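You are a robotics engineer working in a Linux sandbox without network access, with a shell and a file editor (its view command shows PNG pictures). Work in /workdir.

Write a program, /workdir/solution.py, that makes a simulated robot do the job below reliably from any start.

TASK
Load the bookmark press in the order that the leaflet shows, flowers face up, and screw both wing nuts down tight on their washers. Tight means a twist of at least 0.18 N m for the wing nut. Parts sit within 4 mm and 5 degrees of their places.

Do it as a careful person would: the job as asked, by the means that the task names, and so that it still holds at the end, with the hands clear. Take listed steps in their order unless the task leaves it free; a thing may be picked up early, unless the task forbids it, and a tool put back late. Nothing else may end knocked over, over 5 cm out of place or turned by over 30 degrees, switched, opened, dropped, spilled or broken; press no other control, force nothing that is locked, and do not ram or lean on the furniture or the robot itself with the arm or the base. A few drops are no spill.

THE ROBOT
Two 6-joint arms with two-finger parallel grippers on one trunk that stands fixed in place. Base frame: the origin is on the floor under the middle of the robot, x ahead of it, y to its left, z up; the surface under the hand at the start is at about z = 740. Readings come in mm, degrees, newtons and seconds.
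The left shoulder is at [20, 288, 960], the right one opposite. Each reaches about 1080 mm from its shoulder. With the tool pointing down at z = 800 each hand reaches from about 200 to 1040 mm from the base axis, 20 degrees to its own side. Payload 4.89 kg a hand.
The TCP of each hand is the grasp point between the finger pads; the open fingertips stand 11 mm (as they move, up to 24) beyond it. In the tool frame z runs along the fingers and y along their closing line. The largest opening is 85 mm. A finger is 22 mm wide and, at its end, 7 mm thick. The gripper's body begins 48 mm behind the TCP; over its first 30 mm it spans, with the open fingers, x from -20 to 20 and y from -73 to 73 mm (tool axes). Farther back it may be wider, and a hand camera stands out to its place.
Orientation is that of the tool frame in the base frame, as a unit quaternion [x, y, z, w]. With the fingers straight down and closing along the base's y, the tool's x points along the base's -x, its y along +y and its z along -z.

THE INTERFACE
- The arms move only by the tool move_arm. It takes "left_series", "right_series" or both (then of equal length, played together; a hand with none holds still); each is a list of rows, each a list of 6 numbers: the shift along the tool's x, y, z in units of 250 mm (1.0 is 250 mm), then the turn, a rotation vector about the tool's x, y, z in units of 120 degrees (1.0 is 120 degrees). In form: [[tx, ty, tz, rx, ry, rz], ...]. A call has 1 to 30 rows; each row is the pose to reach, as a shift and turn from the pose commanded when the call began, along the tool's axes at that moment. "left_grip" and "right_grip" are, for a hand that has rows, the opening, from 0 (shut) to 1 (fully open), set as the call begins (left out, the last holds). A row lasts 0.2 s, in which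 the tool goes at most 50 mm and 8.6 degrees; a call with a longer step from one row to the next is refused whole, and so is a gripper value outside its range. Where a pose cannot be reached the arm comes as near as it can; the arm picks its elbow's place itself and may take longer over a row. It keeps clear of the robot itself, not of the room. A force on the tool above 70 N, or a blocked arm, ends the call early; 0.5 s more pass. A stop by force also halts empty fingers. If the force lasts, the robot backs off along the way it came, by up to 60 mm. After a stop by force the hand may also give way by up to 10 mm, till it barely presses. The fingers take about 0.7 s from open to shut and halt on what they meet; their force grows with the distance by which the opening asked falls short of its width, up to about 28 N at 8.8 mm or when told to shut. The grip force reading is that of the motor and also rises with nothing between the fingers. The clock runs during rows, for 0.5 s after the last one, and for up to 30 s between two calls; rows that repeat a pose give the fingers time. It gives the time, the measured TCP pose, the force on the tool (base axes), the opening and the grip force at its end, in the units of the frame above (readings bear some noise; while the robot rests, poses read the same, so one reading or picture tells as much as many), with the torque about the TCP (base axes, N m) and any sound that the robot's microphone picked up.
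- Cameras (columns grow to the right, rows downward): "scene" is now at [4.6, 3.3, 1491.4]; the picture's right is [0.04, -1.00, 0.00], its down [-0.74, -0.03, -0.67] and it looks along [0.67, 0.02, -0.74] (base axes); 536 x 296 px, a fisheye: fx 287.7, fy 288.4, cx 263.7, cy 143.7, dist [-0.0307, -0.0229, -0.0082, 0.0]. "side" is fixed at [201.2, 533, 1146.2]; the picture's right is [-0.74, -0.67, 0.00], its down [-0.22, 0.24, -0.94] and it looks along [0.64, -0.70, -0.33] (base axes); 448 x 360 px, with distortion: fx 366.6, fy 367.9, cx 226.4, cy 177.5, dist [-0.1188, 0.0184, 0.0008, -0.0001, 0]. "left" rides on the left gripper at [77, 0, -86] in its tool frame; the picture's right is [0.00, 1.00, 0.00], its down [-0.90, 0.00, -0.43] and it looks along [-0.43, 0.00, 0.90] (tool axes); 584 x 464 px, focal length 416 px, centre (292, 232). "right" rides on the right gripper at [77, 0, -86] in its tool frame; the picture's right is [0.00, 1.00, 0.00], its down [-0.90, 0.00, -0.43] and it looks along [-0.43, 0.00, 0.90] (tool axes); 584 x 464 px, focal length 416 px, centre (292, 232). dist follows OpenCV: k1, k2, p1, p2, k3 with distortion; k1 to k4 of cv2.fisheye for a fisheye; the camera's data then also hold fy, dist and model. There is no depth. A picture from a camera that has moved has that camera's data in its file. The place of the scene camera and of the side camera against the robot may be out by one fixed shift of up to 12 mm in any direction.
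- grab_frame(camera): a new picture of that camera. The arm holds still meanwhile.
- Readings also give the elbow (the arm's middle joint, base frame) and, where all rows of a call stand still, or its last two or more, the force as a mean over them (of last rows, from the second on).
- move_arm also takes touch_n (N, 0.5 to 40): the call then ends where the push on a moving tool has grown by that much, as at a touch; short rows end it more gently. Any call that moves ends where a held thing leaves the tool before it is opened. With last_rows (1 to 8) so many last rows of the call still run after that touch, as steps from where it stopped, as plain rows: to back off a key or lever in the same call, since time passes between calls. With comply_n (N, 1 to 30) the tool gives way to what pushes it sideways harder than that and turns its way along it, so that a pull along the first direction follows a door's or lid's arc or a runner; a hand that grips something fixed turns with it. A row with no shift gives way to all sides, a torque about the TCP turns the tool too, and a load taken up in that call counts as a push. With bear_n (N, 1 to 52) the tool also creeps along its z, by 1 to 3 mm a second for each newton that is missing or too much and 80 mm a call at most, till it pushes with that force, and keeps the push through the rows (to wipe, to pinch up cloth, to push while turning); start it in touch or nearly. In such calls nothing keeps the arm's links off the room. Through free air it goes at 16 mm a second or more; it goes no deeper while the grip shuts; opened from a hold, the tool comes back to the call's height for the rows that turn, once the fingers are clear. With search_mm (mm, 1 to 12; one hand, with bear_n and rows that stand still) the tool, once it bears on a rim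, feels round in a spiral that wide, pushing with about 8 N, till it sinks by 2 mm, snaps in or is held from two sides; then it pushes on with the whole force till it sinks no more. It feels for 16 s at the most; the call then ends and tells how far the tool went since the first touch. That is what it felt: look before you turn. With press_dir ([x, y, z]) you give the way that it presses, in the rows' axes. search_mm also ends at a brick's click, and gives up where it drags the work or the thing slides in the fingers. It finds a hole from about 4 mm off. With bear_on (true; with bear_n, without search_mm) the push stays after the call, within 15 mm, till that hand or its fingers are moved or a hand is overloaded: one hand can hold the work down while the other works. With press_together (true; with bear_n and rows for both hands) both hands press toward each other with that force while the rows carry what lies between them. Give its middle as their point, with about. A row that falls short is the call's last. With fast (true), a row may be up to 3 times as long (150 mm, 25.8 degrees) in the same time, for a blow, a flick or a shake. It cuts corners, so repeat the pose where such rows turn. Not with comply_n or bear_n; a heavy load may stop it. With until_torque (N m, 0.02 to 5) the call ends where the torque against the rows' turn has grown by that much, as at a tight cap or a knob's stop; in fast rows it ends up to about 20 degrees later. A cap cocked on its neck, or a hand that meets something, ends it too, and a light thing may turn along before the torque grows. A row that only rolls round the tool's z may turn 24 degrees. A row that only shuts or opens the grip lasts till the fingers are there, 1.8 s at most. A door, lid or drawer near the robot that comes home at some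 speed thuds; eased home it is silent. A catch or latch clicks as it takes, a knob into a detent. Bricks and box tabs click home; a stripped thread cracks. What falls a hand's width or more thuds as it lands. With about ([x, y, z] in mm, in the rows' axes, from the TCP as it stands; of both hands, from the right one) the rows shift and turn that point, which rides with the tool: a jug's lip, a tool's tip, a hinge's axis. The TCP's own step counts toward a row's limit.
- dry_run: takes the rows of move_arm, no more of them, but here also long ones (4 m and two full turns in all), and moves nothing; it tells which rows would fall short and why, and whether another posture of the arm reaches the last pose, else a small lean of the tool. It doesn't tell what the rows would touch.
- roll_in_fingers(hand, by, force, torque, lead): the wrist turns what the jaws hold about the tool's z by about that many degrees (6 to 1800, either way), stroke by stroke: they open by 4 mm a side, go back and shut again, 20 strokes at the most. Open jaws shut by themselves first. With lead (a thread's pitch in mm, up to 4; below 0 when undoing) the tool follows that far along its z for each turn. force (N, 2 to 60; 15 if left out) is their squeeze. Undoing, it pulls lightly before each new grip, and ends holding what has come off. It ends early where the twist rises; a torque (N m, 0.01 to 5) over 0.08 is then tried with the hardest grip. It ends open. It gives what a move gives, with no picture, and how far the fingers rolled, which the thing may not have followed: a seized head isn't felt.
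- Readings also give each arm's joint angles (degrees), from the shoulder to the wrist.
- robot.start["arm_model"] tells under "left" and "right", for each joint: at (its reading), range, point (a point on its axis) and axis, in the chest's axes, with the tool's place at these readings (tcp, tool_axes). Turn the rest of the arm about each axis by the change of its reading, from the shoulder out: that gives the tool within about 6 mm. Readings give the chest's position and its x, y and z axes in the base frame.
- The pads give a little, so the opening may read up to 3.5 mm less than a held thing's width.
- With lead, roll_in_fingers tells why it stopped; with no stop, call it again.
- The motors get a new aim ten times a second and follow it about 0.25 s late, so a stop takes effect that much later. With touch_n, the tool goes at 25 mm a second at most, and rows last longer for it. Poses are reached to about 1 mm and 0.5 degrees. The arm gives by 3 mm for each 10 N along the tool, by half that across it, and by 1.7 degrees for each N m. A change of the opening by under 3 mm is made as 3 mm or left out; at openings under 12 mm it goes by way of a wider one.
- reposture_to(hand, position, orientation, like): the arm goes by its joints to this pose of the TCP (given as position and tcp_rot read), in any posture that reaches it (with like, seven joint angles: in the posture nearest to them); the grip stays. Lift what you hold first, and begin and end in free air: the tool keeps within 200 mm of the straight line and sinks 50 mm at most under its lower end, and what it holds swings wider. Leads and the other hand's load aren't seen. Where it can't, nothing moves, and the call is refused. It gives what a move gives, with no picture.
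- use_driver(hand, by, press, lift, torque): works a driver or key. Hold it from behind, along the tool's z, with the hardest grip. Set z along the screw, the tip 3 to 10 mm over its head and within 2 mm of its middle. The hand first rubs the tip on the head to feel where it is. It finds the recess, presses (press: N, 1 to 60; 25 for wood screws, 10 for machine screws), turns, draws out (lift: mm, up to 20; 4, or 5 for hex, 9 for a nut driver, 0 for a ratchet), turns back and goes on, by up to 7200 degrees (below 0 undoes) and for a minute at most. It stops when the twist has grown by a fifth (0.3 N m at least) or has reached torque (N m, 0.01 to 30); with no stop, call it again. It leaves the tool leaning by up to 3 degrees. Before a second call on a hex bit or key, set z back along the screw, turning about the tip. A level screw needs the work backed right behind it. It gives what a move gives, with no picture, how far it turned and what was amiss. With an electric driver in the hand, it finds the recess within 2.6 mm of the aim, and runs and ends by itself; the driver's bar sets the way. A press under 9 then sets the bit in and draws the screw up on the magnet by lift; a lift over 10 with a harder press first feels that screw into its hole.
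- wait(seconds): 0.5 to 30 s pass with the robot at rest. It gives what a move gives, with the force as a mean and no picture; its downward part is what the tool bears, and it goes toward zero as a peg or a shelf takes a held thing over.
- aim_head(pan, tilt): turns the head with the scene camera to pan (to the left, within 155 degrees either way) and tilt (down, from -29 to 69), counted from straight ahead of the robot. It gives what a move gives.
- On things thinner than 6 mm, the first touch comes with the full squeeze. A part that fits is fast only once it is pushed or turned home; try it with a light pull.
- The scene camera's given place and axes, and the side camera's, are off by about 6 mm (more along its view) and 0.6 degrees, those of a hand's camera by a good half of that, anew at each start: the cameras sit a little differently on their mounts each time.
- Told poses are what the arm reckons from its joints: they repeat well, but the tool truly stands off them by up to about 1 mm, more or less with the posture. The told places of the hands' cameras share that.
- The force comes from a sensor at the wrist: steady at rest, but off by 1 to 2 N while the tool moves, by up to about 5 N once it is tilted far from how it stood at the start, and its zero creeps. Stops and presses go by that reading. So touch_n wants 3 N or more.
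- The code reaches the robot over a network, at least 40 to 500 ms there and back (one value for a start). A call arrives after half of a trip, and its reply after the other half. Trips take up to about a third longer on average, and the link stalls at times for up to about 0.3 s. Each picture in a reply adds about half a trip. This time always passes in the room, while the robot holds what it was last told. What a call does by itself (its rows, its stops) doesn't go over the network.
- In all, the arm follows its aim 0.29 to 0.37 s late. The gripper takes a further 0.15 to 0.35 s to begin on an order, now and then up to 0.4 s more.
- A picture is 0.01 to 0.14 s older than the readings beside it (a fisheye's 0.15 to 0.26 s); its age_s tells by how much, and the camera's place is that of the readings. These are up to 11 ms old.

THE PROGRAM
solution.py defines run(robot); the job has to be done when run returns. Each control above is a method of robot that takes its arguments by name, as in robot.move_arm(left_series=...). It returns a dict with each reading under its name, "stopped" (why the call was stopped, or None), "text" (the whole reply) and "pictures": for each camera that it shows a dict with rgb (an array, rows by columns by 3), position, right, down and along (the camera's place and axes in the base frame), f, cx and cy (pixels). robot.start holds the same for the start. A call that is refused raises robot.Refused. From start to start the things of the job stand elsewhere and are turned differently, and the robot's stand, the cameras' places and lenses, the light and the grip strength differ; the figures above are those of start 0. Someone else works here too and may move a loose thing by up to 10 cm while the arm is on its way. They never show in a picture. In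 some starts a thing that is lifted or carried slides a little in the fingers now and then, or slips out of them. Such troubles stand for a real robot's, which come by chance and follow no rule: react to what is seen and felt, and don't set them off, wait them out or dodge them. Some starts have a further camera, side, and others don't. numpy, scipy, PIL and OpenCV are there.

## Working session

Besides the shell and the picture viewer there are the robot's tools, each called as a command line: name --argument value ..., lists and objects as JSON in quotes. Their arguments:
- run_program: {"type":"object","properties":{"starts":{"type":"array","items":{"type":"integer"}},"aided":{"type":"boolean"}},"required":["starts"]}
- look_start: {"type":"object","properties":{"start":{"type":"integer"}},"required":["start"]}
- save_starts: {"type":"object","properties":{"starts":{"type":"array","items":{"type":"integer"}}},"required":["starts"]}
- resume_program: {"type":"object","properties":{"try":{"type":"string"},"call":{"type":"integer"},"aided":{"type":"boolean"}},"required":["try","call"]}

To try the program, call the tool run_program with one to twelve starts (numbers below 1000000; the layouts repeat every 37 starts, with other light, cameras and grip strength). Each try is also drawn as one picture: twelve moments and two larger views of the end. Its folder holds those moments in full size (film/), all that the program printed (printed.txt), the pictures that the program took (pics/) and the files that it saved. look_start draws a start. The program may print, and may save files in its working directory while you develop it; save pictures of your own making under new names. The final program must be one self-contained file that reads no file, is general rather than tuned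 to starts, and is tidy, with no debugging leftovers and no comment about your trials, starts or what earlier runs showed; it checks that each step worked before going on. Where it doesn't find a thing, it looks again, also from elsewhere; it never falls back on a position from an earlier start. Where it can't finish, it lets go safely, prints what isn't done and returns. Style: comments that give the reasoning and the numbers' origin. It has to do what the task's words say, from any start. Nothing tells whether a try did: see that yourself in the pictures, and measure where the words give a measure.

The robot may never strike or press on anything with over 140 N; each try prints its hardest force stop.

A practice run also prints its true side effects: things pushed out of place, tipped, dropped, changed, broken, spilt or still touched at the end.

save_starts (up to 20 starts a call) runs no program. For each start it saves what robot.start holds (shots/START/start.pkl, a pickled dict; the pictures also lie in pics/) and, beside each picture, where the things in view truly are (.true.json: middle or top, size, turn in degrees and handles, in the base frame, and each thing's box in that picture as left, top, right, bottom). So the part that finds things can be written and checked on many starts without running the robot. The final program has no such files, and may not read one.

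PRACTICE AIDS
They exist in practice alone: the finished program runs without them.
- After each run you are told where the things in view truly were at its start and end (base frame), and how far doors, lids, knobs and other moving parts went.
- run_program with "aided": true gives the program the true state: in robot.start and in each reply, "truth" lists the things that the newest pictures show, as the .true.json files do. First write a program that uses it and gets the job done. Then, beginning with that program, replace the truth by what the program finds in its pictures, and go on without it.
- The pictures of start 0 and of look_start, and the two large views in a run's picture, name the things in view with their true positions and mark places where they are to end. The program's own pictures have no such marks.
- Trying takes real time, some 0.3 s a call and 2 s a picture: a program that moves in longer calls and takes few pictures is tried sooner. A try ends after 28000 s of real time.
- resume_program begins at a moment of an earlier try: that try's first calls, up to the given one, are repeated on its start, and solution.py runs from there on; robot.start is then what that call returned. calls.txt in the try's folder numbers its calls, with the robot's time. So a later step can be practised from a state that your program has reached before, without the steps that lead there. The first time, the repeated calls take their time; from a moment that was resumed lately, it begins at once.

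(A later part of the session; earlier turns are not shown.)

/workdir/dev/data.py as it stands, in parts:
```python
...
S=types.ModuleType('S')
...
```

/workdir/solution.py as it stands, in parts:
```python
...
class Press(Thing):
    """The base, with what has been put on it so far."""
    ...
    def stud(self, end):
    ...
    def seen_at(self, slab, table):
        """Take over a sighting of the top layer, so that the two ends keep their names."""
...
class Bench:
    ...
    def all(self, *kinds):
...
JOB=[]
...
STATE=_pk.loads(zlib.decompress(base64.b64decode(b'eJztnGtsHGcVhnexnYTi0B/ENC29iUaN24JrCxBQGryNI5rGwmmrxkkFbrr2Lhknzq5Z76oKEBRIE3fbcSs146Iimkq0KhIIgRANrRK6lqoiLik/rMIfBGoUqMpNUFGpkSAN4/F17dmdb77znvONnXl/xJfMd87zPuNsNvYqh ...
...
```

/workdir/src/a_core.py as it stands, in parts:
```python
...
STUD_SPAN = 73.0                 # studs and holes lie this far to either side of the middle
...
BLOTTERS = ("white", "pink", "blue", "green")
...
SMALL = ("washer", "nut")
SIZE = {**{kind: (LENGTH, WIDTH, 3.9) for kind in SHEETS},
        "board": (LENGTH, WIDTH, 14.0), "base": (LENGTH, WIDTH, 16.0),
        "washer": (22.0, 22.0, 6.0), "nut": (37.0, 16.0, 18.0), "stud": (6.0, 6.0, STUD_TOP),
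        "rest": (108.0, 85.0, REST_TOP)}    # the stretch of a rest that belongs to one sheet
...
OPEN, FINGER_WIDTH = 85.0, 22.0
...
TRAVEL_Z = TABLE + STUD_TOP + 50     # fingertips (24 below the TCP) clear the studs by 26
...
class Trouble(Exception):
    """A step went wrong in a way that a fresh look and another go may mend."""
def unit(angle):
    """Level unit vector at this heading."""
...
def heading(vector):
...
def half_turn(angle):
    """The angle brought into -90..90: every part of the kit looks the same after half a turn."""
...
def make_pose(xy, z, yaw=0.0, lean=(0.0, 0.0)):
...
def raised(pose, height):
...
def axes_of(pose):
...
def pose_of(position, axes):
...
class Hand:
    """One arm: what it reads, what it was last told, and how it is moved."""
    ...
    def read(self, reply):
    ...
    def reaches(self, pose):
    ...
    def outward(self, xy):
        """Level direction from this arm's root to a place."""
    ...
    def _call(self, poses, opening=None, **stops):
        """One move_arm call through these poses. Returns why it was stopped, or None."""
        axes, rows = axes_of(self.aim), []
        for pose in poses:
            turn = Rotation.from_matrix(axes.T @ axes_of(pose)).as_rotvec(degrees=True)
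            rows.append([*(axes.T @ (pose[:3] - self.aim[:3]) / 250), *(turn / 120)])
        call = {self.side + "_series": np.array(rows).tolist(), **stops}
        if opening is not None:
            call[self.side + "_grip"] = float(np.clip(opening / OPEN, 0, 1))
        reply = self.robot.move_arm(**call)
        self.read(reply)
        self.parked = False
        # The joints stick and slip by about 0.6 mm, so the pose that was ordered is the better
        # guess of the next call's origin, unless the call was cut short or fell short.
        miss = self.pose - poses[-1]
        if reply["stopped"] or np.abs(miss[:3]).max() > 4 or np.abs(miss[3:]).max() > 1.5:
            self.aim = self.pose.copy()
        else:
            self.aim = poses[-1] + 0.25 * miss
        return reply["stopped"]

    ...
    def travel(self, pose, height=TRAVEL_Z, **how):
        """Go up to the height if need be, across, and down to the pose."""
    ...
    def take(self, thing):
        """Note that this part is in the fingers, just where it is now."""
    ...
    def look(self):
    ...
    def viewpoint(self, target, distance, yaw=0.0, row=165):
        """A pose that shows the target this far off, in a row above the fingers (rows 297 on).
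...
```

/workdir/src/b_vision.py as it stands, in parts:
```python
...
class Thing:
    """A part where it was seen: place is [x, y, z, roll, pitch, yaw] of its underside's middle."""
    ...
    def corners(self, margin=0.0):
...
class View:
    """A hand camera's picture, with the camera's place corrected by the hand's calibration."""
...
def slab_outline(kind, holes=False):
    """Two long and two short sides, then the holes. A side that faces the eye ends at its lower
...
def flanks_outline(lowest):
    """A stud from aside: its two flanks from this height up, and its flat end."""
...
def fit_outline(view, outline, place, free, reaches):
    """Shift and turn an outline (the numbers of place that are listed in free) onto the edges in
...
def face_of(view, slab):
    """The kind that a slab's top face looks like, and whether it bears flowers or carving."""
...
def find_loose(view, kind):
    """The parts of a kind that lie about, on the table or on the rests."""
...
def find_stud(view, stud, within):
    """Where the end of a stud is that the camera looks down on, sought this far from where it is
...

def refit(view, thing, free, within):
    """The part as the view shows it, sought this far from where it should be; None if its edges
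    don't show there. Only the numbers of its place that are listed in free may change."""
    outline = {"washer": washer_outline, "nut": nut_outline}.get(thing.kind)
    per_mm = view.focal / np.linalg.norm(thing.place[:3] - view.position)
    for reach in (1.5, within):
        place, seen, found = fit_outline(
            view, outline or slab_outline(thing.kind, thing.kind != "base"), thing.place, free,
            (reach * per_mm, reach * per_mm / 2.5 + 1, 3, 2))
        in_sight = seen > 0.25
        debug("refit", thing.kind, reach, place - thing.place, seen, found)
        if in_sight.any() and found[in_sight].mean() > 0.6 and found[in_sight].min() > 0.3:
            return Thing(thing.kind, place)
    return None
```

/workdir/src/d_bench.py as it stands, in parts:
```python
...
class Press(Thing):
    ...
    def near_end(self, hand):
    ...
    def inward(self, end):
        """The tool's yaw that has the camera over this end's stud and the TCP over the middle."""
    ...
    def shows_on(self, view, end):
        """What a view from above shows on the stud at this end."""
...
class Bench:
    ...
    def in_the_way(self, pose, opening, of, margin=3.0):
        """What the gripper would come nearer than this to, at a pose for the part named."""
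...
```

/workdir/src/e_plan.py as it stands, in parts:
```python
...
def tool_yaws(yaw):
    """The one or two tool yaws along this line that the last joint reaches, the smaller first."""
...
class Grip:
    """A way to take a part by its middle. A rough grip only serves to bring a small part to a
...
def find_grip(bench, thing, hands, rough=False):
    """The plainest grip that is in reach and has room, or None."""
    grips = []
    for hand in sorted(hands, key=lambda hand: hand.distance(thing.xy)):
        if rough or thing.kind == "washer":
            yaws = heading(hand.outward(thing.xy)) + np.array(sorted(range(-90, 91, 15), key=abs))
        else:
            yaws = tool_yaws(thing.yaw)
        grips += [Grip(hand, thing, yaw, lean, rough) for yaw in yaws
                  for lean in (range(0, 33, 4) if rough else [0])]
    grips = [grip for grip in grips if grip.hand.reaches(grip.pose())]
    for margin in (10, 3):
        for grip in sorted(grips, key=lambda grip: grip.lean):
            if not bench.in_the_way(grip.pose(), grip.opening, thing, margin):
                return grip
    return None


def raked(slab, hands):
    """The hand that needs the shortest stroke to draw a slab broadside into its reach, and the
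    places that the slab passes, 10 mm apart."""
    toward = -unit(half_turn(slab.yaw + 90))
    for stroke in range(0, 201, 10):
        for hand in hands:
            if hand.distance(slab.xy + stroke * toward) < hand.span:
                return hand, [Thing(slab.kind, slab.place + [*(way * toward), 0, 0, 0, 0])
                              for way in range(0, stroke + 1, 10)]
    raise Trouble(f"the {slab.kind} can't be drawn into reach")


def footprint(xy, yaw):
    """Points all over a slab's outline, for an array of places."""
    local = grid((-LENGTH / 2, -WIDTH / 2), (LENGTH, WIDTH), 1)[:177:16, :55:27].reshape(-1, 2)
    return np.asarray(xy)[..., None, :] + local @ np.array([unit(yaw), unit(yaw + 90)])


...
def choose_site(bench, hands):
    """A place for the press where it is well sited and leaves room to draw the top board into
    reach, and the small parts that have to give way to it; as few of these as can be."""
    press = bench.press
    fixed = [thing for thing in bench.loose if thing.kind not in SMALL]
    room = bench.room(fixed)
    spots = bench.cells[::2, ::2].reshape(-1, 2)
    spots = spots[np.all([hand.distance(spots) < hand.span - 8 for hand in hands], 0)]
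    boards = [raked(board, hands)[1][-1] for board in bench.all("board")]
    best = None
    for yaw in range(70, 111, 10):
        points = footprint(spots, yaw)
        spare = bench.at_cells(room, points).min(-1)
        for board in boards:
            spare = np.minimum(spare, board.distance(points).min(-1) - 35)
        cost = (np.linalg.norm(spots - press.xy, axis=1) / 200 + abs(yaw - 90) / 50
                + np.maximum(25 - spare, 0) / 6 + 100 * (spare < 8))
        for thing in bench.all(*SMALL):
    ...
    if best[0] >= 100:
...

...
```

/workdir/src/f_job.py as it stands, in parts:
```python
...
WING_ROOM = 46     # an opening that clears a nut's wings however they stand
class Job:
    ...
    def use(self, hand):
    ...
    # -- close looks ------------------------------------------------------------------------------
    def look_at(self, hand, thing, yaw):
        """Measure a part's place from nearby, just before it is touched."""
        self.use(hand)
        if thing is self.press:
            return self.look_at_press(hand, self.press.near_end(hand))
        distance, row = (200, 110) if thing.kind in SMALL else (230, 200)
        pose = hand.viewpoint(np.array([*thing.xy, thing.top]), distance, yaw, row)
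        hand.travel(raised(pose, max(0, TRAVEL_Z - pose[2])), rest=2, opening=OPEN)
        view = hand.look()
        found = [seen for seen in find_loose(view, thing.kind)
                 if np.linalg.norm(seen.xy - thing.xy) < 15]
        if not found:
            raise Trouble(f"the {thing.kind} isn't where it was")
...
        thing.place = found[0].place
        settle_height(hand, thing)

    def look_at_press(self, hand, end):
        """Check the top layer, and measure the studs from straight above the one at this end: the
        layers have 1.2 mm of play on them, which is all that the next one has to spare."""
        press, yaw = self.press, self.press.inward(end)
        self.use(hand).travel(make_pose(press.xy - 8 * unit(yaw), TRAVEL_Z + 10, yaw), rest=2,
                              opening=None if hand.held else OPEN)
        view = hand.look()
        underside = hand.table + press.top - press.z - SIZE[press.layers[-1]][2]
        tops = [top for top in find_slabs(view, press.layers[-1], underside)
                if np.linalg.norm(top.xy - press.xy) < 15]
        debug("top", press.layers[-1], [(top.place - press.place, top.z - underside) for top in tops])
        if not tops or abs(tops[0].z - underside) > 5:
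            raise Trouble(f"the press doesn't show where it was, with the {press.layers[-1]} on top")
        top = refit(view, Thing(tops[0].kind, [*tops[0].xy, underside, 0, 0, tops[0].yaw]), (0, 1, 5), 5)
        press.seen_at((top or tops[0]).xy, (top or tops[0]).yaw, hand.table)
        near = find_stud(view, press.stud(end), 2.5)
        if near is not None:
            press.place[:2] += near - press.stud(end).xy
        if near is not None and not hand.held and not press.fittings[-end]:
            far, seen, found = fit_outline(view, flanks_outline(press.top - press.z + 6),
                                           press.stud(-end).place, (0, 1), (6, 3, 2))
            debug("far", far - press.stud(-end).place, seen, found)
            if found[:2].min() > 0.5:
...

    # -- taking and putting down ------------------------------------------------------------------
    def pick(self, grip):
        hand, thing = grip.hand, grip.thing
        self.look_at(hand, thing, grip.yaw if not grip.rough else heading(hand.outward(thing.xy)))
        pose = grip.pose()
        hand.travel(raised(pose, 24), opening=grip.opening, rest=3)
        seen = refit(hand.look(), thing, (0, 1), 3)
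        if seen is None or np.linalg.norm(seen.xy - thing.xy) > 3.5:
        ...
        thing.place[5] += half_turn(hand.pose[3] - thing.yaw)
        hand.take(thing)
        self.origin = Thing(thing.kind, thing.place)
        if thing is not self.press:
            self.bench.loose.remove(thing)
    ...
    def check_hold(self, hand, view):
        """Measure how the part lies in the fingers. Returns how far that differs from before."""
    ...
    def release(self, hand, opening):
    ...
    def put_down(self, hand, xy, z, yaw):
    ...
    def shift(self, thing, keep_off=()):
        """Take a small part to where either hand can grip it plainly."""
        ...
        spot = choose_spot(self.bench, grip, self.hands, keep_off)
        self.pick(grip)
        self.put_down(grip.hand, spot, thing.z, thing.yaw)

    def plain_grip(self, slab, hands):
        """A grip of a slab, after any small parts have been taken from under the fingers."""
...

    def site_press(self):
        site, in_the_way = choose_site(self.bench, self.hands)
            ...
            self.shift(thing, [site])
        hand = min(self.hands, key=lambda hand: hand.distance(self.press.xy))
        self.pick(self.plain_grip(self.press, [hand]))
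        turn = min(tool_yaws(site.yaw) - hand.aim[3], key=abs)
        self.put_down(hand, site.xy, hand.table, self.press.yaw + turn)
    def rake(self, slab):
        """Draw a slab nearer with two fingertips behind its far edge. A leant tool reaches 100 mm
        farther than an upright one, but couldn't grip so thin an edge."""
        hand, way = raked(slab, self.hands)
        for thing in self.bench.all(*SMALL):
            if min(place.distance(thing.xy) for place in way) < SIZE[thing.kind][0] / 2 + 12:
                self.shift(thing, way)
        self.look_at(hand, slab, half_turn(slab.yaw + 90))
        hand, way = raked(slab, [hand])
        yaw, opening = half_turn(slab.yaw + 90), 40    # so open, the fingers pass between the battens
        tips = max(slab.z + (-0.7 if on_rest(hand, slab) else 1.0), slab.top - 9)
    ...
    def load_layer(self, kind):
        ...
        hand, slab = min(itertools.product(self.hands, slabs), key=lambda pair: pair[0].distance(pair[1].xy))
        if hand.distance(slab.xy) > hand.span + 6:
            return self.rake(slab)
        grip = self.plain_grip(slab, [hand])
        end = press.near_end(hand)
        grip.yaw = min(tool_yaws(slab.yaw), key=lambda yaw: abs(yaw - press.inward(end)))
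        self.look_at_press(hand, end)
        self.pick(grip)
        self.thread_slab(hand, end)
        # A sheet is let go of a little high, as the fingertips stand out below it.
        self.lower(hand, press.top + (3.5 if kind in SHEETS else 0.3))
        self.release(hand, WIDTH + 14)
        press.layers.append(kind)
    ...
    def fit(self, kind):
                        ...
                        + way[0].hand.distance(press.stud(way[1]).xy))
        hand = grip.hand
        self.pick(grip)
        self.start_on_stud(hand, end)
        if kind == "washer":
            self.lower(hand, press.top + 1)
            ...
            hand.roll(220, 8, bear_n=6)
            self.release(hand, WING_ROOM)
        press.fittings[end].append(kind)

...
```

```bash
        if hand.feel(pose, step=5) or abs(hand.grip(0) - WIDTH) > 3:
            raise Trouble("the press couldn't be held")

    def tighten(self, end):
        press = self.press
        hand = self.hands[press.stud(end).xy[1] < press.xy[1]]
        view = self.look_at_press(hand, end)
        if press.shows_on(view, end) != press.fittings[end]:
            press.fittings[end] = press.shows_on(view, end)
            raise Trouble("the stud doesn't carry what it should")
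        nut = Thing("nut", [*press.stud(end).xy, press.top + SIZE["washer"][2], 0, 0, 0])
        # The last joint has the same room to either side of the arm's own heading.
        middle = heading(hand.outward(nut.xy))
        wings = wing_heading(view, nut.place + [0, 0, 4, 0, 0, 0])[0]
        # The pads are long enough to hold the hub from this one height all its way down.
        pose = make_pose(nut.xy, nut.z + 2.5 + tip_length(GRIP_WIDTH["nut"]), middle + 45 + half_turn(wings - middle - 45))
        hand.travel(raised(pose, 45), opening=WING_ROOM)
        self.hold_press(self.other(hand), -end)
        if hand.feel(pose, step=4):
            raise Trouble("the fingers met something beside the nut")
        # The thread's pitch is 1 mm, and the nut takes it 7 mm above the washer.
        for stroke in range(20):
            zero = hand.torque[2]
            gap = hand.grip(0, pose)
            if gap < 10:
                raise Trouble("the nut wasn't gripped")
            stopped = hand.roll(pose[3] - middle + 90, 12, until_torque=0.1)
            debug("stroke", stroke, stopped, gap, hand.pose, hand.force, hand.torque)
            tight = stopped and self.twist(hand, zero, middle - 160)
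            hand.grip(WING_ROOM)
            if tight:
                break
            hand.roll(-180, 24)
            pose[3] = hand.aim[3]
        else:
            raise Trouble("the nut doesn't come tight")
        seen = refit(hand.look(), Thing("nut", [*nut.place[:5], hand.pose[3] + 35]), (2, 5), 4)
        debug("seated", seen and seen.z - nut.z)
        press.fittings[end].append("tight")
        self.let_go()

    def twist(self, hand, zero, last_yaw):
        """Turn on in small steps, reading the twist at rest. The hub slips in the pads until the
        wings bear on them, some 45 degrees on; from there the twist rises by 0.1 N m a degree."""
        trace = []
        while (twist := hand.torque[2] - zero) < TWIST and hand.pose[3] > last_yaw:
            hand.roll(2.5 if twist < TWIST / 2 else 1.2, 3)
            trace.append((round(hand.pose[3]), round(hand.torque[2] - zero, 2)))
        debug("twist", np.array(trace).tolist())
        return twist >= TWIST

    # -- the whole --------------------------------------------------------------------------------
    def let_go(self):
        """Put back what a hand still holds, open the fingers, and raise both hands."""
        for hand in self.hands:
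            if hand.held and hand.gap > GRIP_WIDTH[hand.held] - 5:
                self.put_down(hand, self.origin.xy, self.origin.z, self.origin.yaw)
            hand.held = None
            if hand.aim[2] < TRAVEL_Z - 1:
                hand.grip(max(hand.gap + 14, 0))
                hand.move(raised(hand.aim, TRAVEL_Z - hand.aim[2]), step=15)

    def next_step(self):
        """What is to be done now, as a name and a call; None when the job is done."""
        press, fittings = self.press, self.press.fittings
        if not self.surveyed:
            return "look over the table", self.survey
        if self.order is None:
            return "read the leaflet", self.study_leaflet
        if all("tight" in parts for parts in fittings.values()):
            return None
        if not well_sited(self.bench, self.hands):
            return "bring the press within both hands' reach", self.site_press
        if len(press.layers) < len(self.order):
            kind = self.order[len(press.layers)]
            return f"put on layer {len(press.layers)} ({kind})", lambda: self.load_layer(kind)
        if not all(fittings.values()):
            return "put on a washer", lambda: self.fit("washer")
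        for end, parts in fittings.items():
            if parts[-1] == "nut":
                return "tighten a wing nut", lambda: self.tighten(end)
        return "put on a wing nut", lambda: self.fit("nut")
E
cat > src/g_run.py <<'E'


def run(robot):
    job, troubles = Job(robot), 0
    while step := job.next_step():
        name, action = step
        try:
            if not job.surveyed:
                job.let_go()
            action()
        except (Trouble, robot.Refused) as trouble:
            print(f"While trying to {name}: {trouble}")
            job.surveyed, troubles = False, troubles + 1
            if troubles > 6:
                break
    job.let_go()
    for hand in job.hands:
        hand.park()
E
python - <<'P'
s=open('/workdir/src/e_plan.py').read()
s=s.replace('''def well_sited(press, hands):
    """Whether both hands can load the press, and each can work its own stud from its own side."""
    return (all(hand.distance(press.xy) < hand.span for hand in hands)
            and abs(half_turn(press.yaw - 90)) < 30)
''','''def well_sited(bench, hands):
    """Whether both hands can load the press, each can work its own stud from its own side, and
    the top board can be drawn into reach with room left for a finger."""
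    press = bench.press
    return (all(hand.distance(press.xy) < hand.span for hand in hands)
            and abs(half_turn(press.yaw - 90)) < 30
            and all(raked(board, hands)[1][-1].distance(footprint(press.xy, press.yaw)).min() > 28
                    for board in bench.all("board")))
''')
s=s.replace('''def on_rest(hand, thing):''','''def settle_height(hand, thing):
    """A picture tells a part's height to a millimetre or two; what it can lie on tells the rest."""
    supports = hand.table + np.array([0, REST_TOP] if thing.kind in SHEETS else [0])
    thing.place[2] = supports[np.abs(supports - thing.z).argmin()]


def on_rest(hand, thing):''')
open('/workdir/src/e_plan.py','w').write(s)
s=open('/workdir/src/f_job.py').read()
s=s.replace('''        if thing.kind in BLOTTERS + ("board",) and not thing.adorned:
            raise Trouble(f"the {thing.kind} doesn't lie face up")
''','')
s=s.replace('''        found = [seen for seen in find_loose(hand.look(), thing.kind)
                 if np.linalg.norm(seen.xy - thing.xy) < 15]
        if not found:
            raise Trouble(f"the {thing.kind} isn't where it was")
''','''        view = hand.look()
        found = [seen for seen in find_loose(view, thing.kind)
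                 if np.linalg.norm(seen.xy - thing.xy) < 15]
        if not found:
            raise Trouble(f"the {thing.kind} isn't where it was")
        if thing.kind in BLOTTERS and not face_of(view, found[0])[1]:
            raise Trouble(f"the {thing.kind} blotter doesn't lie flowers up")
''')
open('/workdir/src/f_job.py','w').write(s)
P
cat > dev/t11.py <<'P'
# planner on the true layouts
from data import *
from truth import things
import time
def setup(s):
    class R: start=pickle.load(open(f'/workdir/shots/{s}/start.pkl','rb'))
    job=S.Job(R); b=job.bench
    for t in things(s):
        k=KIND.get(t['name'])
        if not k: continue
        th=S.Thing(k,[*t['centre'][:2],749 if k in S.SHEETS else 740,0,0,t.get('yaw',0)])
        if k=='base': job.press.place=th.place
        else: b.loose.append(th)
    b.rests=[S.Thing('rest',[*x.xy,740,0,0,x.yaw]) for x in b.all(*S.SHEETS)]
    b.free=(b.cells[...,0]>606)&(b.cells[...,0]<1080)&(b.cells[...,1]<max(x.xy[1] for x in b.rests)+100)&(b.cells[...,1]>min(x.xy[1] for x in b.rests)-100)
    return job
def draw(im,t,col,th=1):
    c=t.corners()[[0,2,6,4],:2]; cv2.polylines(im,[np.int32(np.c_[300-c[:,1],1100-c[:,0]]*0.5)],True,col,th)
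ims=[]
for s in range(37):
    job=setup(s); b=job.bench; H=job.hands; im=np.full((260,450,3),255,np.uint8); cv2.putText(im,str(s),(5,20),0,.7,(0,0,0))
    for t in b.loose+[job.press]: draw(im,t,(170,170,170))
    log=[]; t0=time.time()
    def shift(t,keep=()):
        g=S.find_grip(b,t,H) or S.find_grip(b,t,H,True)
        if g is None: log.append('NOGRIP '+t.kind); return
        try: sp=S.choose_spot(b,g,H,keep)
        except S.Trouble as e: log.append('NOSPOT'); return
        log.append(f'shift {t.kind[0]}{"(rough %d)"%g.lean if g.rough else ""}'); t.place[:2]=sp
    if not S.well_sited(b,H):
        try: site,way=S.choose_site(b,H)
        except S.Trouble as e: print(s,e); continue
        for t in way: shift(t,[site])
        if S.find_grip(b,job.press,H) is None: log.append('BASEBLOCKED')
        job.press.place=site.place; log.append('site %s'%site.place[[0,1,5]].astype(int)); 
        if not S.well_sited(b,H): log.append('STILLBAD')
    draw(im,job.press,(200,0,0),2)
    for kind in 'white card pink card blue card green card board'.split():
        h,t=min(S.itertools.product(H,b.all(kind)),key=lambda p:p[0].distance(p[1].xy))
        if h.distance(t.xy)>h.span+6:
            h,way=S.raked(t,H); log.append(f'rake {kind[0]}{h.side[0]}{len(way)*10-10}')
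            for o in b.loose:
                if o is not t and min(p.distance(S.footprint(o.xy,o.yaw) if o.kind not in S.SMALL else o.xy).min() for p in way)<(5 if o.kind not in S.SMALL else S.SIZE[o.kind][0]/2+12):
                    if o.kind in S.SMALL: shift(o,way)
                    else: log.append('RAKEHIT '+o.kind)
            t.place=way[-1].place; draw(im,t,(0,0,200))
        if S.find_grip(b,t,[h]) is None: log.append('BLOCKED '+kind)
        b.loose.remove(t); job.press.layers.append(kind)
    for t in b.all(*S.SMALL):
        if S.find_grip(b,t,H) is None: shift(t); log.append('late')
        if S.find_grip(b,t,H) is None: log.append('STUCK')
        draw(im,t,(0,150,0),2)
    print(s,'; '.join(log),'%.1fs'%(time.time()-t0)); ims.append(im)
show(ims[:36],6,0.7)
P
cd dev && python t11.py
```

```text
0 shift n; site [768 -80  90]; rake cr40; rake br70 0.5s
1 site [ 786 -104   90]; rake cl80; rake br40 0.5s
2 shift n; site [ 780 -116   80]; rake cl40; rake br30 0.6s
3 shift n; site [ 732 -170   90]; rake cl60; rake br10; shift n(rough 24); late 0.7s
4 site [ 732 -164   90]; rake cl70; rake br110; shift w; shift n(rough 0); late 0.6s
5 shift w; site [792 -98  90]; rake cl20; rake br50 0.5s
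6 shift n; site [786 -92  90]; rake cl30 0.5s
7 shift w; shift n; site [ 708 -200   90]; rake cl70 0.8s
8 shift n; site [ 690 -194   90]; rake cl60; rake br20; shift n(rough 0); late 0.6s
9 site [792 -98  90]; rake cl20; rake br30 0.3s
10 shift w; site [ 786 -104   80]; rake cl30; rake cr30; rake br20 0.5s
11 shift n; site [ 720 -164   90]; rake cl30; rake br40 0.5s
12 shift n; shift n; site [762 -92  90]; rake br70; shift w(rough 16); late 0.7s
13 site [ 780 -116   90]; rake cl20; rake br20 0.3s
14 site [792 -92  90] 0.3s
15 shift n; site [738 -86 110]; rake cl30; rake br80 0.7s
16 rake cl20; shift w(rough 12); late 0.1s
17 site [666 -80  90]; rake cr10; rake cl50; rake br60 0.4s
18 rake cl10; NOGRIP washer; shift w(rough 8); late 0.5s
19 shift n; site [ 780 -110  100]; rake cl80; rake br20 0.5s
20 shift n; site [ 756 -146   90]; rake cl50 0.6s
21 shift n; site [768 -92  90]; rake br30; shift n 0.6s
22 shift n; site [ 756 -140   80]; rake cr20; rake cl30; rake br50 0.7s
23 shift n; site [ 660 -110   90]; rake cl20; rake br50 0.4s
24 shift n; site [792 -92  80]; rake br40 0.4s
25 shift n; site [ 660 -176   90]; rake cl40 0.6s
26 shift w; site [774 -80 100]; rake br50 0.6s
27 site [792 -92 110]; rake cl40; rake br10 0.3s
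28 shift n; site [702 -98  90]; rake br40; shift n(rough 32); late 1.3s
29 site [684 -44  90]; rake cr20; rake cl40; rake br80 0.3s
30 site [ 654 -212   90]; rake cl20; rake cr70 0.4s
31 shift n; site [ 726 -176   90]; rake cl10; rake cr10 0.5s
32 site [ 702 -152   70]; rake br30 0.6s
33 shift n; site [792 -98  90]; rake cl20; rake br20; shift w(rough 8); late 0.6s
34 shift n; site [768 -92  90]; rake cl30; rake br20 0.5s
35 site [ 666 -176   90]; rake cr10; rake cl90; rake br60; shift w 0.5s
36 shift n; shift n; site [ 720 -188   90]; rake cl40 0.7s
```

View /workdir/tmp/m.png

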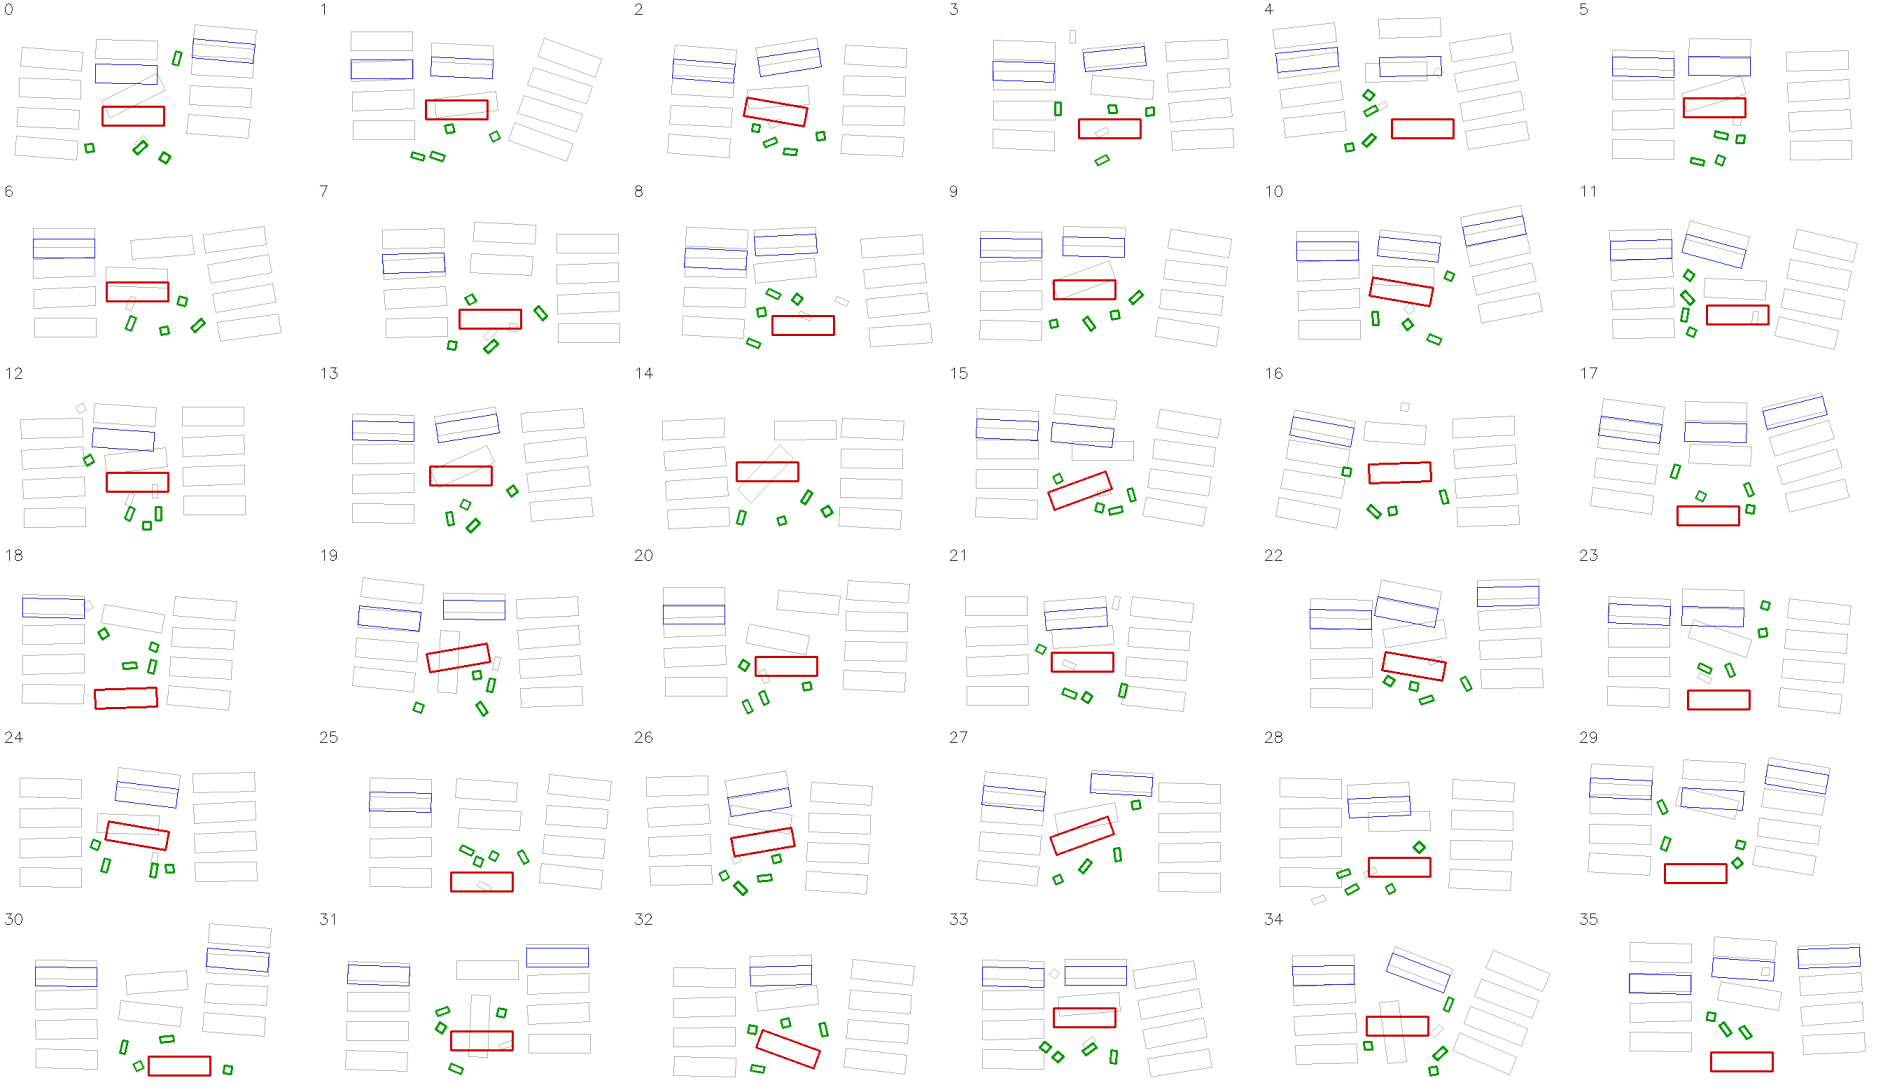

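```bash
cd /workdir && python - <<'P'
def sub(f,*pairs):
    s=open(f).read()
    for a,b in pairs:
        assert s.count(a)==1,(f,a,s.count(a))
        s=s.replace(a,b)
    open(f,'w').write(s)
open('dev/ed.py','w').write('''def sub(f,*pairs):
    f='/workdir/src/'+f; s=open(f).read()
    for a,b in pairs:
        assert s.count(a)==1,(f,a,s.count(a))
        s=s.replace(a,b)
    open(f,'w').write(s)
def between(f,a,b,new):
    f='/workdir/src/'+f; s=open(f).read(); assert s.count(a)==1,(a,s.count(a)); i=s.index(a); j=s.index(b,i+1) if b else len(s)
    open(f,'w').write(s[:i]+new+s[j:])
''')
P
cd dev; python - <<'P'
from ed import *
sub('a_core.py',('''        axes, rows = axes_of(self.aim), []
        for pose in poses:
            turn = Rotation.from_matrix(axes.T @ axes_of(pose)).as_rotvec(degrees=True)
''','''        axes, rows = axes_of(self.aim), []
        for pose in poses:
            turn = Rotation.from_matrix(axes.T @ axes_of(pose)).as_rotvec(degrees=True)
            if turn[2] * (pose[3] - self.aim[3]) > 120 ** 2:    # past half a turn: keep its sense
                turn *= 1 - 360 / np.linalg.norm(turn)
'''))
between('b_vision.py','def refit(',None,'''def refit(view, thing, free, within, holes=True):
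    """The part as the view shows it, sought this far from where it should be; None if its edges
    don't show there. Only the numbers of its place that are listed in free may change."""
    outline = {"washer": washer_outline, "nut": nut_outline}.get(thing.kind)
    per_mm = view.focal / np.linalg.norm(thing.place[:3] - view.position)
    for reach in (1.5, within):
        place, seen, found = fit_outline(view, outline or slab_outline(thing.kind, holes), thing.place,
                                         free, (reach * per_mm, reach * per_mm / 2.5 + 1, 3, 2))
        found = found[seen > 0.25]
        debug("refit", thing.kind, reach, place - thing.place, seen, found)
        if len(found) and found.mean() > 0.6 and found.min() > 0.3:
            return Thing(thing.kind, place)
    return None
''')
sub('e_plan.py',('''    for margin in (10, 3):
        for grip in sorted(grips, key=lambda grip: grip.lean):
            if not bench.in_the_way(grip.pose(), grip.opening, thing, margin):
                return grip
    return None
''','''    ways = sorted(itertools.product(grips, (10, 3)), key=lambda way: (way[0].lean, -way[1]))
    return next((grip for grip, margin in ways
                 if not bench.in_the_way(grip.pose(), grip.opening, thing, margin)), None)
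'''),("raked(board, hands)[1][-1].distance","raked(board, hands)[-1].distance"),("raked(board, hands)[1][-1] for","raked(board, hands)[-1] for"))
between('e_plan.py','def raked(','def footprint','''def nearest(hands, thing):
    return min(hands, key=lambda hand: hand.distance(thing.xy))


def raked(slab, hands):
    """The places, 10 mm apart, that a slab passes when it is drawn broadside into reach."""
    hand, way = nearest(hands, slab), [slab]
    while hand.distance(way[-1].xy) > hand.span:
        if len(way) > 20:
            raise Trouble(f"the {slab.kind} can't be drawn into reach")
        way.append(Thing(slab.kind, way[-1].place - [*(10 * unit(half_turn(slab.yaw + 90))), 0, 0, 0, 0]))
    return way


''')
between('f_job.py','    def look_at(self','    # -- taking and putting','''    def look_at(self, hand, thing, yaw):
        """Measure a loose part's place from nearby, just before it is touched."""
        distance, row = (200, 110) if thing.kind in SMALL else (230, 200)
        pose = hand.viewpoint(np.array([*thing.xy, thing.top]), distance, yaw, row)
        self.use(hand).travel(raised(pose, max(0, TRAVEL_Z - pose[2])), rest=2, opening=OPEN)
        view = hand.look()
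        found = [seen for seen in find_loose(view, thing.kind)
                 if np.linalg.norm(seen.xy - thing.xy) < 15]
        if not found:
            raise Trouble(f"the {thing.kind} isn't where it was")
        if thing.kind in BLOTTERS and not face_of(view, found[0])[1]:
            raise Trouble(f"the {thing.kind} blotter doesn't lie flowers up")
        thing.place = found[0].place
        settle_height(hand, thing)

    def look_at_press(self, hand, end):
        """Check the top layer, and measure the studs from straight above the one at this end: the
        layers have 1.2 mm of play on them, which is all that the next one has to spare."""
        press, kind = self.press, self.press.layers[-1]
        self.use(hand).travel(make_pose(press.xy, TRAVEL_Z, press.inward(end)), rest=2,
                              opening=None if hand.held else OPEN)
        view = hand.look()
        press.place[2] = hand.table
        top = Thing(kind, [*press.xy, press.top - SIZE[kind][2], 0, 0, press.yaw])
        top = refit(view, top, (0, 1, 2, 5), 7, holes=False)
        debug("top", kind, top and (top.top - press.top, face_of(view, top)))
        if top is None or abs(top.top - press.top) > 5 or face_of(view, top)[0] != kind:
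            raise Trouble(f"the press doesn't show where it was, with the {kind} on top")
        press.seen_at(top.xy, top.yaw, hand.table)
        near = find_stud(view, press.stud(end), 4)
        if near is None:
            raise Trouble("the stud doesn't show where it should")
        press.place[:2] += near - press.stud(end).xy
        if not hand.held and "nut" not in press.fittings[-end]:
            far, seen, found = fit_outline(view, flanks_outline(press.top - press.z + 8),
                                           press.stud(-end).place, (0, 1), (6, 3, 2))
            debug("far", far - press.stud(-end).place, seen, found)
            if found[:2].min() > 0.5:
                yaw = heading(far[:2] - near)
                press.seen_at(near + STUD_SPAN * unit(yaw), yaw, hand.table)
        if kind == "board" and press.shows_on(view, end) != press.fittings[end][:2]:
            press.fittings[end] = press.shows_on(view, end)
            raise Trouble("the stud doesn't carry what it should")
        return view

''')
sub('f_job.py',('''        hand, thing = grip.hand, grip.thing
        self.look_at(hand, thing, grip.yaw if not grip.rough else heading(hand.outward(thing.xy)))
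        pose = grip.pose()
''','''        """Take a part that has just been looked at."""
        hand, thing, pose = grip.hand, grip.thing, grip.pose()
'''),
('refit(hand.look(), thing, (0, 1), 3)','refit(hand.look(), Thing(thing.kind, thing.place), (0, 1), 3, thing is not self.press) if thing is not self.press or len(self.press.layers) == 1 else thing'),
('''        hand.take(thing)
        return np.linalg.norm(thing.corners() - before.corners(), axis=1).max()
''','''        slid = np.linalg.norm(thing.corners() - before.corners(), axis=1).max()
        # A small part is seen at a slant here, less well than it was before the grip.
        if thing.kind not in SMALL or np.linalg.norm(thing.xy - before.xy) > 0.8:
            hand.take(thing)
        return slid
'''),
('''        self.pick(grip)
        self.put_down(grip.hand, spot''','''        self.look_at(grip.hand, thing, grip.yaw)
        self.pick(grip)
        self.put_down(grip.hand, spot'''),
('''        hand = min(self.hands, key=lambda hand: hand.distance(self.press.xy))
        self.pick(self.plain_grip(self.press, [hand]))
''','''        hand = nearest(self.hands, self.press)
        grip = self.plain_grip(self.press, hand, 0)
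        self.look_at_press(hand, min((1, -1), key=lambda end: abs(self.press.inward(end) - grip.yaw)))
        self.pick(grip)
'''),
('''        hand = grip.hand
        self.pick(grip)
''','''        hand = grip.hand
        self.look_at(hand, grip.thing, grip.yaw)
        self.pick(grip)
'''),
('''            self.release(hand, WING_ROOM)
''','''            hand.grip(WING_ROOM)
            hand.aim = hand.pose.copy()
            self.release(hand, WING_ROOM)
'''),
('''            view = self.look_at_press(hand, end)
            self.check_hold(hand, view)
            if press.shows_on(view, end) != press.fittings[end]:
                press.fittings[end] = press.shows_on(view, end)
                raise Trouble("the stud doesn't carry what it should")
''','''            self.check_hold(hand, self.look_at_press(hand, end))
'''),
('''        if press.shows_on(view, end) != press.fittings[end]:
            press.fittings[end] = press.shows_on(view, end)
            raise Trouble("the stud doesn't carry what it should")
        nut =''','''        nut ='''))
between('f_job.py','    def plain_grip','    def site_press','''    def plain_grip(self, slab, hand, yaw):
        """The grip of a slab nearest to this yaw, once no small part lies under the fingers."""
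        grip = Grip(hand, slab, min(tool_yaws(slab.yaw), key=lambda other: abs(other - yaw)))
        for thing in self.bench.in_the_way(grip.pose(), grip.opening, slab):
            if thing.kind in SMALL:
                self.shift(thing, [slab])
        return grip

''')
sub('f_job.py',('''        hand, way = raked(slab, self.hands)
        for thing in self.bench.all(*SMALL):
            if min(place.distance(thing.xy) for place in way) < SIZE[thing.kind][0] / 2 + 12:
                self.shift(thing, way)
        self.look_at(hand, slab, half_turn(slab.yaw + 90))
        hand, way = raked(slab, [hand])
''','''        hand, way = nearest(self.hands, slab), raked(slab, self.hands)
        for thing in self.bench.all(*SMALL):
            if min(thing.distance(footprint(place.xy, place.yaw)).min() for place in way) < 2:
                return self.shift(thing, way)
'''),
('''        if hand.distance(slab.xy) > hand.span + 6:
            return self.rake(slab)
        grip = self.plain_grip(slab, [hand])
        end = press.near_end(hand)
        grip.yaw = min(tool_yaws(slab.yaw), key=lambda yaw: abs(yaw - press.inward(end)))
        self.look_at_press(hand, end)
        self.pick(grip)
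''','''        end = press.near_end(hand)
        grip = self.plain_grip(slab, hand, press.inward(end))
        self.look_at_press(hand, end)
        self.look_at(hand, slab, grip.yaw)
        if not hand.reaches(raised(grip.pose(), 30)):
            return self.rake(slab)
        self.pick(grip)
'''))
s=open('t11.py').read()
s=s.replace("h,way=S.raked(t,H)","way=S.raked(t,H)").replace("min(p.distance(S.footprint(o.xy,o.yaw) if o.kind not in S.SMALL else o.xy).min() for p in way)<(5 if o.kind not in S.SMALL else S.SIZE[o.kind][0]/2+12)","min(o.distance(S.footprint(p.xy,p.yaw)).min() for p in way)<2")
open('t11.py','w').write(s)
P
python t11.py | grep -E "[A-Z]{4}|rough"
cat > rec.py <<'E'


# ---- development only: record every view, log every call ----
import pickle as _pk, inspect, traceback, sys as _sys
REC=[]; JOB=[]; LOG=open('log.txt','w')
np.set_printoptions(precision=2,suppress=True,linewidth=250,legacy='1.25')
def debug(*what): print('   >>',*what,file=LOG); LOG.flush()
def _look(self):
    g=self.robot.grab_frame(camera=self.side); v=View(self,g['pictures'][self.side])
    names=[f.function for f in inspect.stack()[1:4]]
    REC.append(dict(name=names[0],by=names[1],n=self.robot.n,side=self.side,tcp=self.position.copy(),gap=self.gap,table=self.table,mount=self.mount_error.copy(),colour=self.table_colour,pic=g['pictures'][self.side],truth=g.get('truth'),
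       load=(self.held,self.load().place) if self.held else None, press=(JOB[0].press.place.copy(),list(JOB[0].press.layers),{k:list(v) for k,v in JOB[0].press.fittings.items()})))
    debug('view',len(REC)-1)
    return v
Hand.look=_look
def state(job):
    return _pk.dumps(dict(hands=[{k:v for k,v in h.__dict__.items() if k in('table','mount_error','table_colour','held','hold','parked','aim','calibrated')} for h in job.hands],
        loose=[(t.kind,t.place,t.quality) for t in job.bench.loose],rests=[(t.kind,t.place) for t in job.bench.rests],free=np.packbits(job.bench.free),press=(job.press.place,job.press.layers,job.press.fittings),
        job={k:v for k,v in job.__dict__.items() if k in('order','surveyed')}))
STATES={}
_ji=Job.__init__; _ns=Job.next_step
def _init(self,robot):
    _ji(self,robot); JOB[:]=[self]
    if 'STATE' in globals():
        st=_pk.loads(STATE)
        for h,d in zip(self.hands,st['hands']):
            h.__dict__.update(d)
            if np.abs(h.aim-h.pose).max()>2: h.aim=h.pose.copy()
        b=self.bench; b.loose=[Thing(*t) for t in st['loose']]; b.rests=[Thing(*t) for t in st['rests']]; b.free=np.unpackbits(st['free'])[:b.free.size].reshape(b.free.shape)>0
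        self.press.place,self.press.layers,self.press.fittings=st['press']; self.__dict__.update(st['job'])
def _next(self):
    step=_ns(self); r=self.hands[0].robot; STATES[r.n]=state(self); debug('STEP',r.n,step and step[0]); return step
Job.__init__=_init; Job.next_step=_next
class Logged:
    def __init__(s,robot): s.r=robot; s.start=robot.start; s.Refused=robot.Refused; s.n=0
    def __getattr__(s,name):
        def call(**k):
            s.n+=1
            a={key:(f'{len(v)} rows to {np.round(np.array(v[-1])*[250,250,250,120,120,120],1).tolist()}' if key.endswith('series') else round(v,2) if isinstance(v,float) else v) for key,v in k.items()}
            where=[f.function for f in inspect.stack()[1:8] if f.function not in('_call','move','go','_look','run','_run','<module>','<lambda>','_run_code')]
            LOG.write(f'#{s.n} {"<".join(where[:3])} {name} {a}\n')
            try: r=getattr(s.r,name)(**k)
            except s.Refused as e: debug('REFUSED',e); raise
            if name!='grab_frame':
                side='left' if 'left_series' in k else 'right'
                notes=[l for l in r['text'].split('\n') if not l.startswith(('left_','right_','time_s','chest','head')) and 'joints allow' not in l]
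                LOG.write(f"   t={r['time_s']} p={pose_of(r[side+'_position'],Rotation.from_quat(r[side+'_tcp_rot']).as_matrix()).round(1)} F={r[side+'_ft_force']} T={r[side+'_torque']} gap={r[side+'_finger_gap']} {'NOTE '+str(notes) if notes else ''}\n")
            LOG.flush(); return r
        return call
_run=run
def run(robot):
    try: _run(Logged(robot))
    except Exception: traceback.print_exc(file=_sys.stdout)
    for r in REC: r['pic']=dict(r['pic'],rgb=cv2.imencode('.png',np.ascontiguousarray(r['pic']['rgb']))[1])
    _pk.dump(REC,open('rec.pkl','wb')); _pk.dump(STATES,open('states.pkl','wb'))
    print('end',JOB[0].press.layers[-1],JOB[0].press.fittings)
E
cat > mk.sh <<'E'
#!/bin/bash
# mk.sh [extra.py] [run call] -> solution.py for development (state of that run at that call, for resume_program)
cd /workdir; cat src/*.py dev/rec.py > solution.py
if [ -n "$2" ]; then python - "$2" "$3" >> solution.py <<'P'
import sys,base64,zlib,pickle
print("import base64,zlib\nSTATE=zlib.decompress(base64.b64decode(%r))"%base64.b64encode(zlib.compress(pickle.load(open(f'runs/{sys.argv[1]}/states.pkl','rb'))[int(sys.argv[2])])))
P
fi
[ -s "$1" ] && cat $1 >> solution.py; python -m pyflakes solution.py 2>/dev/null | grep -v "STATE\|redefinition"; python -c "import ast;ast.parse(open('/workdir/solution.py').read())"
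E
cat >> data.py <<'E'
def rec(run):
    out=[];col={}
    for r in pickle.load(open(f'/workdir/runs/{run}/rec.pkl','rb')):
        if r['pic']['rgb'].ndim<3: r['pic']['rgb']=cv2.imdecode(r['pic']['rgb'],-1)
        if r.get('colour') is None: r['colour']=col.get(r['side'])
        v=view(r); col[r['side']]=v.hand.table_colour; out.append(v)
    return out
def recs(run,*idx):
    R=pickle.load(open(f'/workdir/runs/{run}/rec.pkl','rb')); out=[]
    for i in idx:
        r=R[i]; r['pic']['rgb']=cv2.imdecode(r['pic']['rgb'],-1) if r['pic']['rgb'].ndim<3 else r['pic']['rgb']; out.append(view(r))
    return out
E
cat > x1.py <<'E'
_so=Press.shows_on
def _shows(self,view,end): debug('shows',_so(self,view,end),self.fittings[end]); return self.fittings[end][:2]
Press.shows_on=_shows
E
sed -i 's/troubles > 6/troubles > 2/' ../src/g_run.py; ./mk.sh dev/x1.py; python -c "import numpy;print(numpy.__version__)"; python -m pyflakes --version
```

```text
3 shift n; site [ 732 -170   90]; rake cl60; rake br10; shift n(rough 24); late 0.8s
4 site [ 732 -164   90]; rake cl70; rake br110; shift w; shift n(rough 0); late 0.7s
8 shift n; site [ 690 -194   90]; rake cl60; rake br20; shift n(rough 0); late 0.6s
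12 shift n; shift n; site [762 -92  90]; rake br70; shift w(rough 16); late 0.8s
16 rake cl20; shift w(rough 12); late 0.2s
18 rake cl10; NOGRIP washer; shift w(rough 8); late 0.6s
28 shift n; site [702 -98  90]; rake br40; shift n(rough 0); late 0.9s
33 shift n; site [792 -98  90]; rake cl20; rake br20; shift w(rough 8); late 0.6s
2.3.5
python3.13: No module named pyflakes
```

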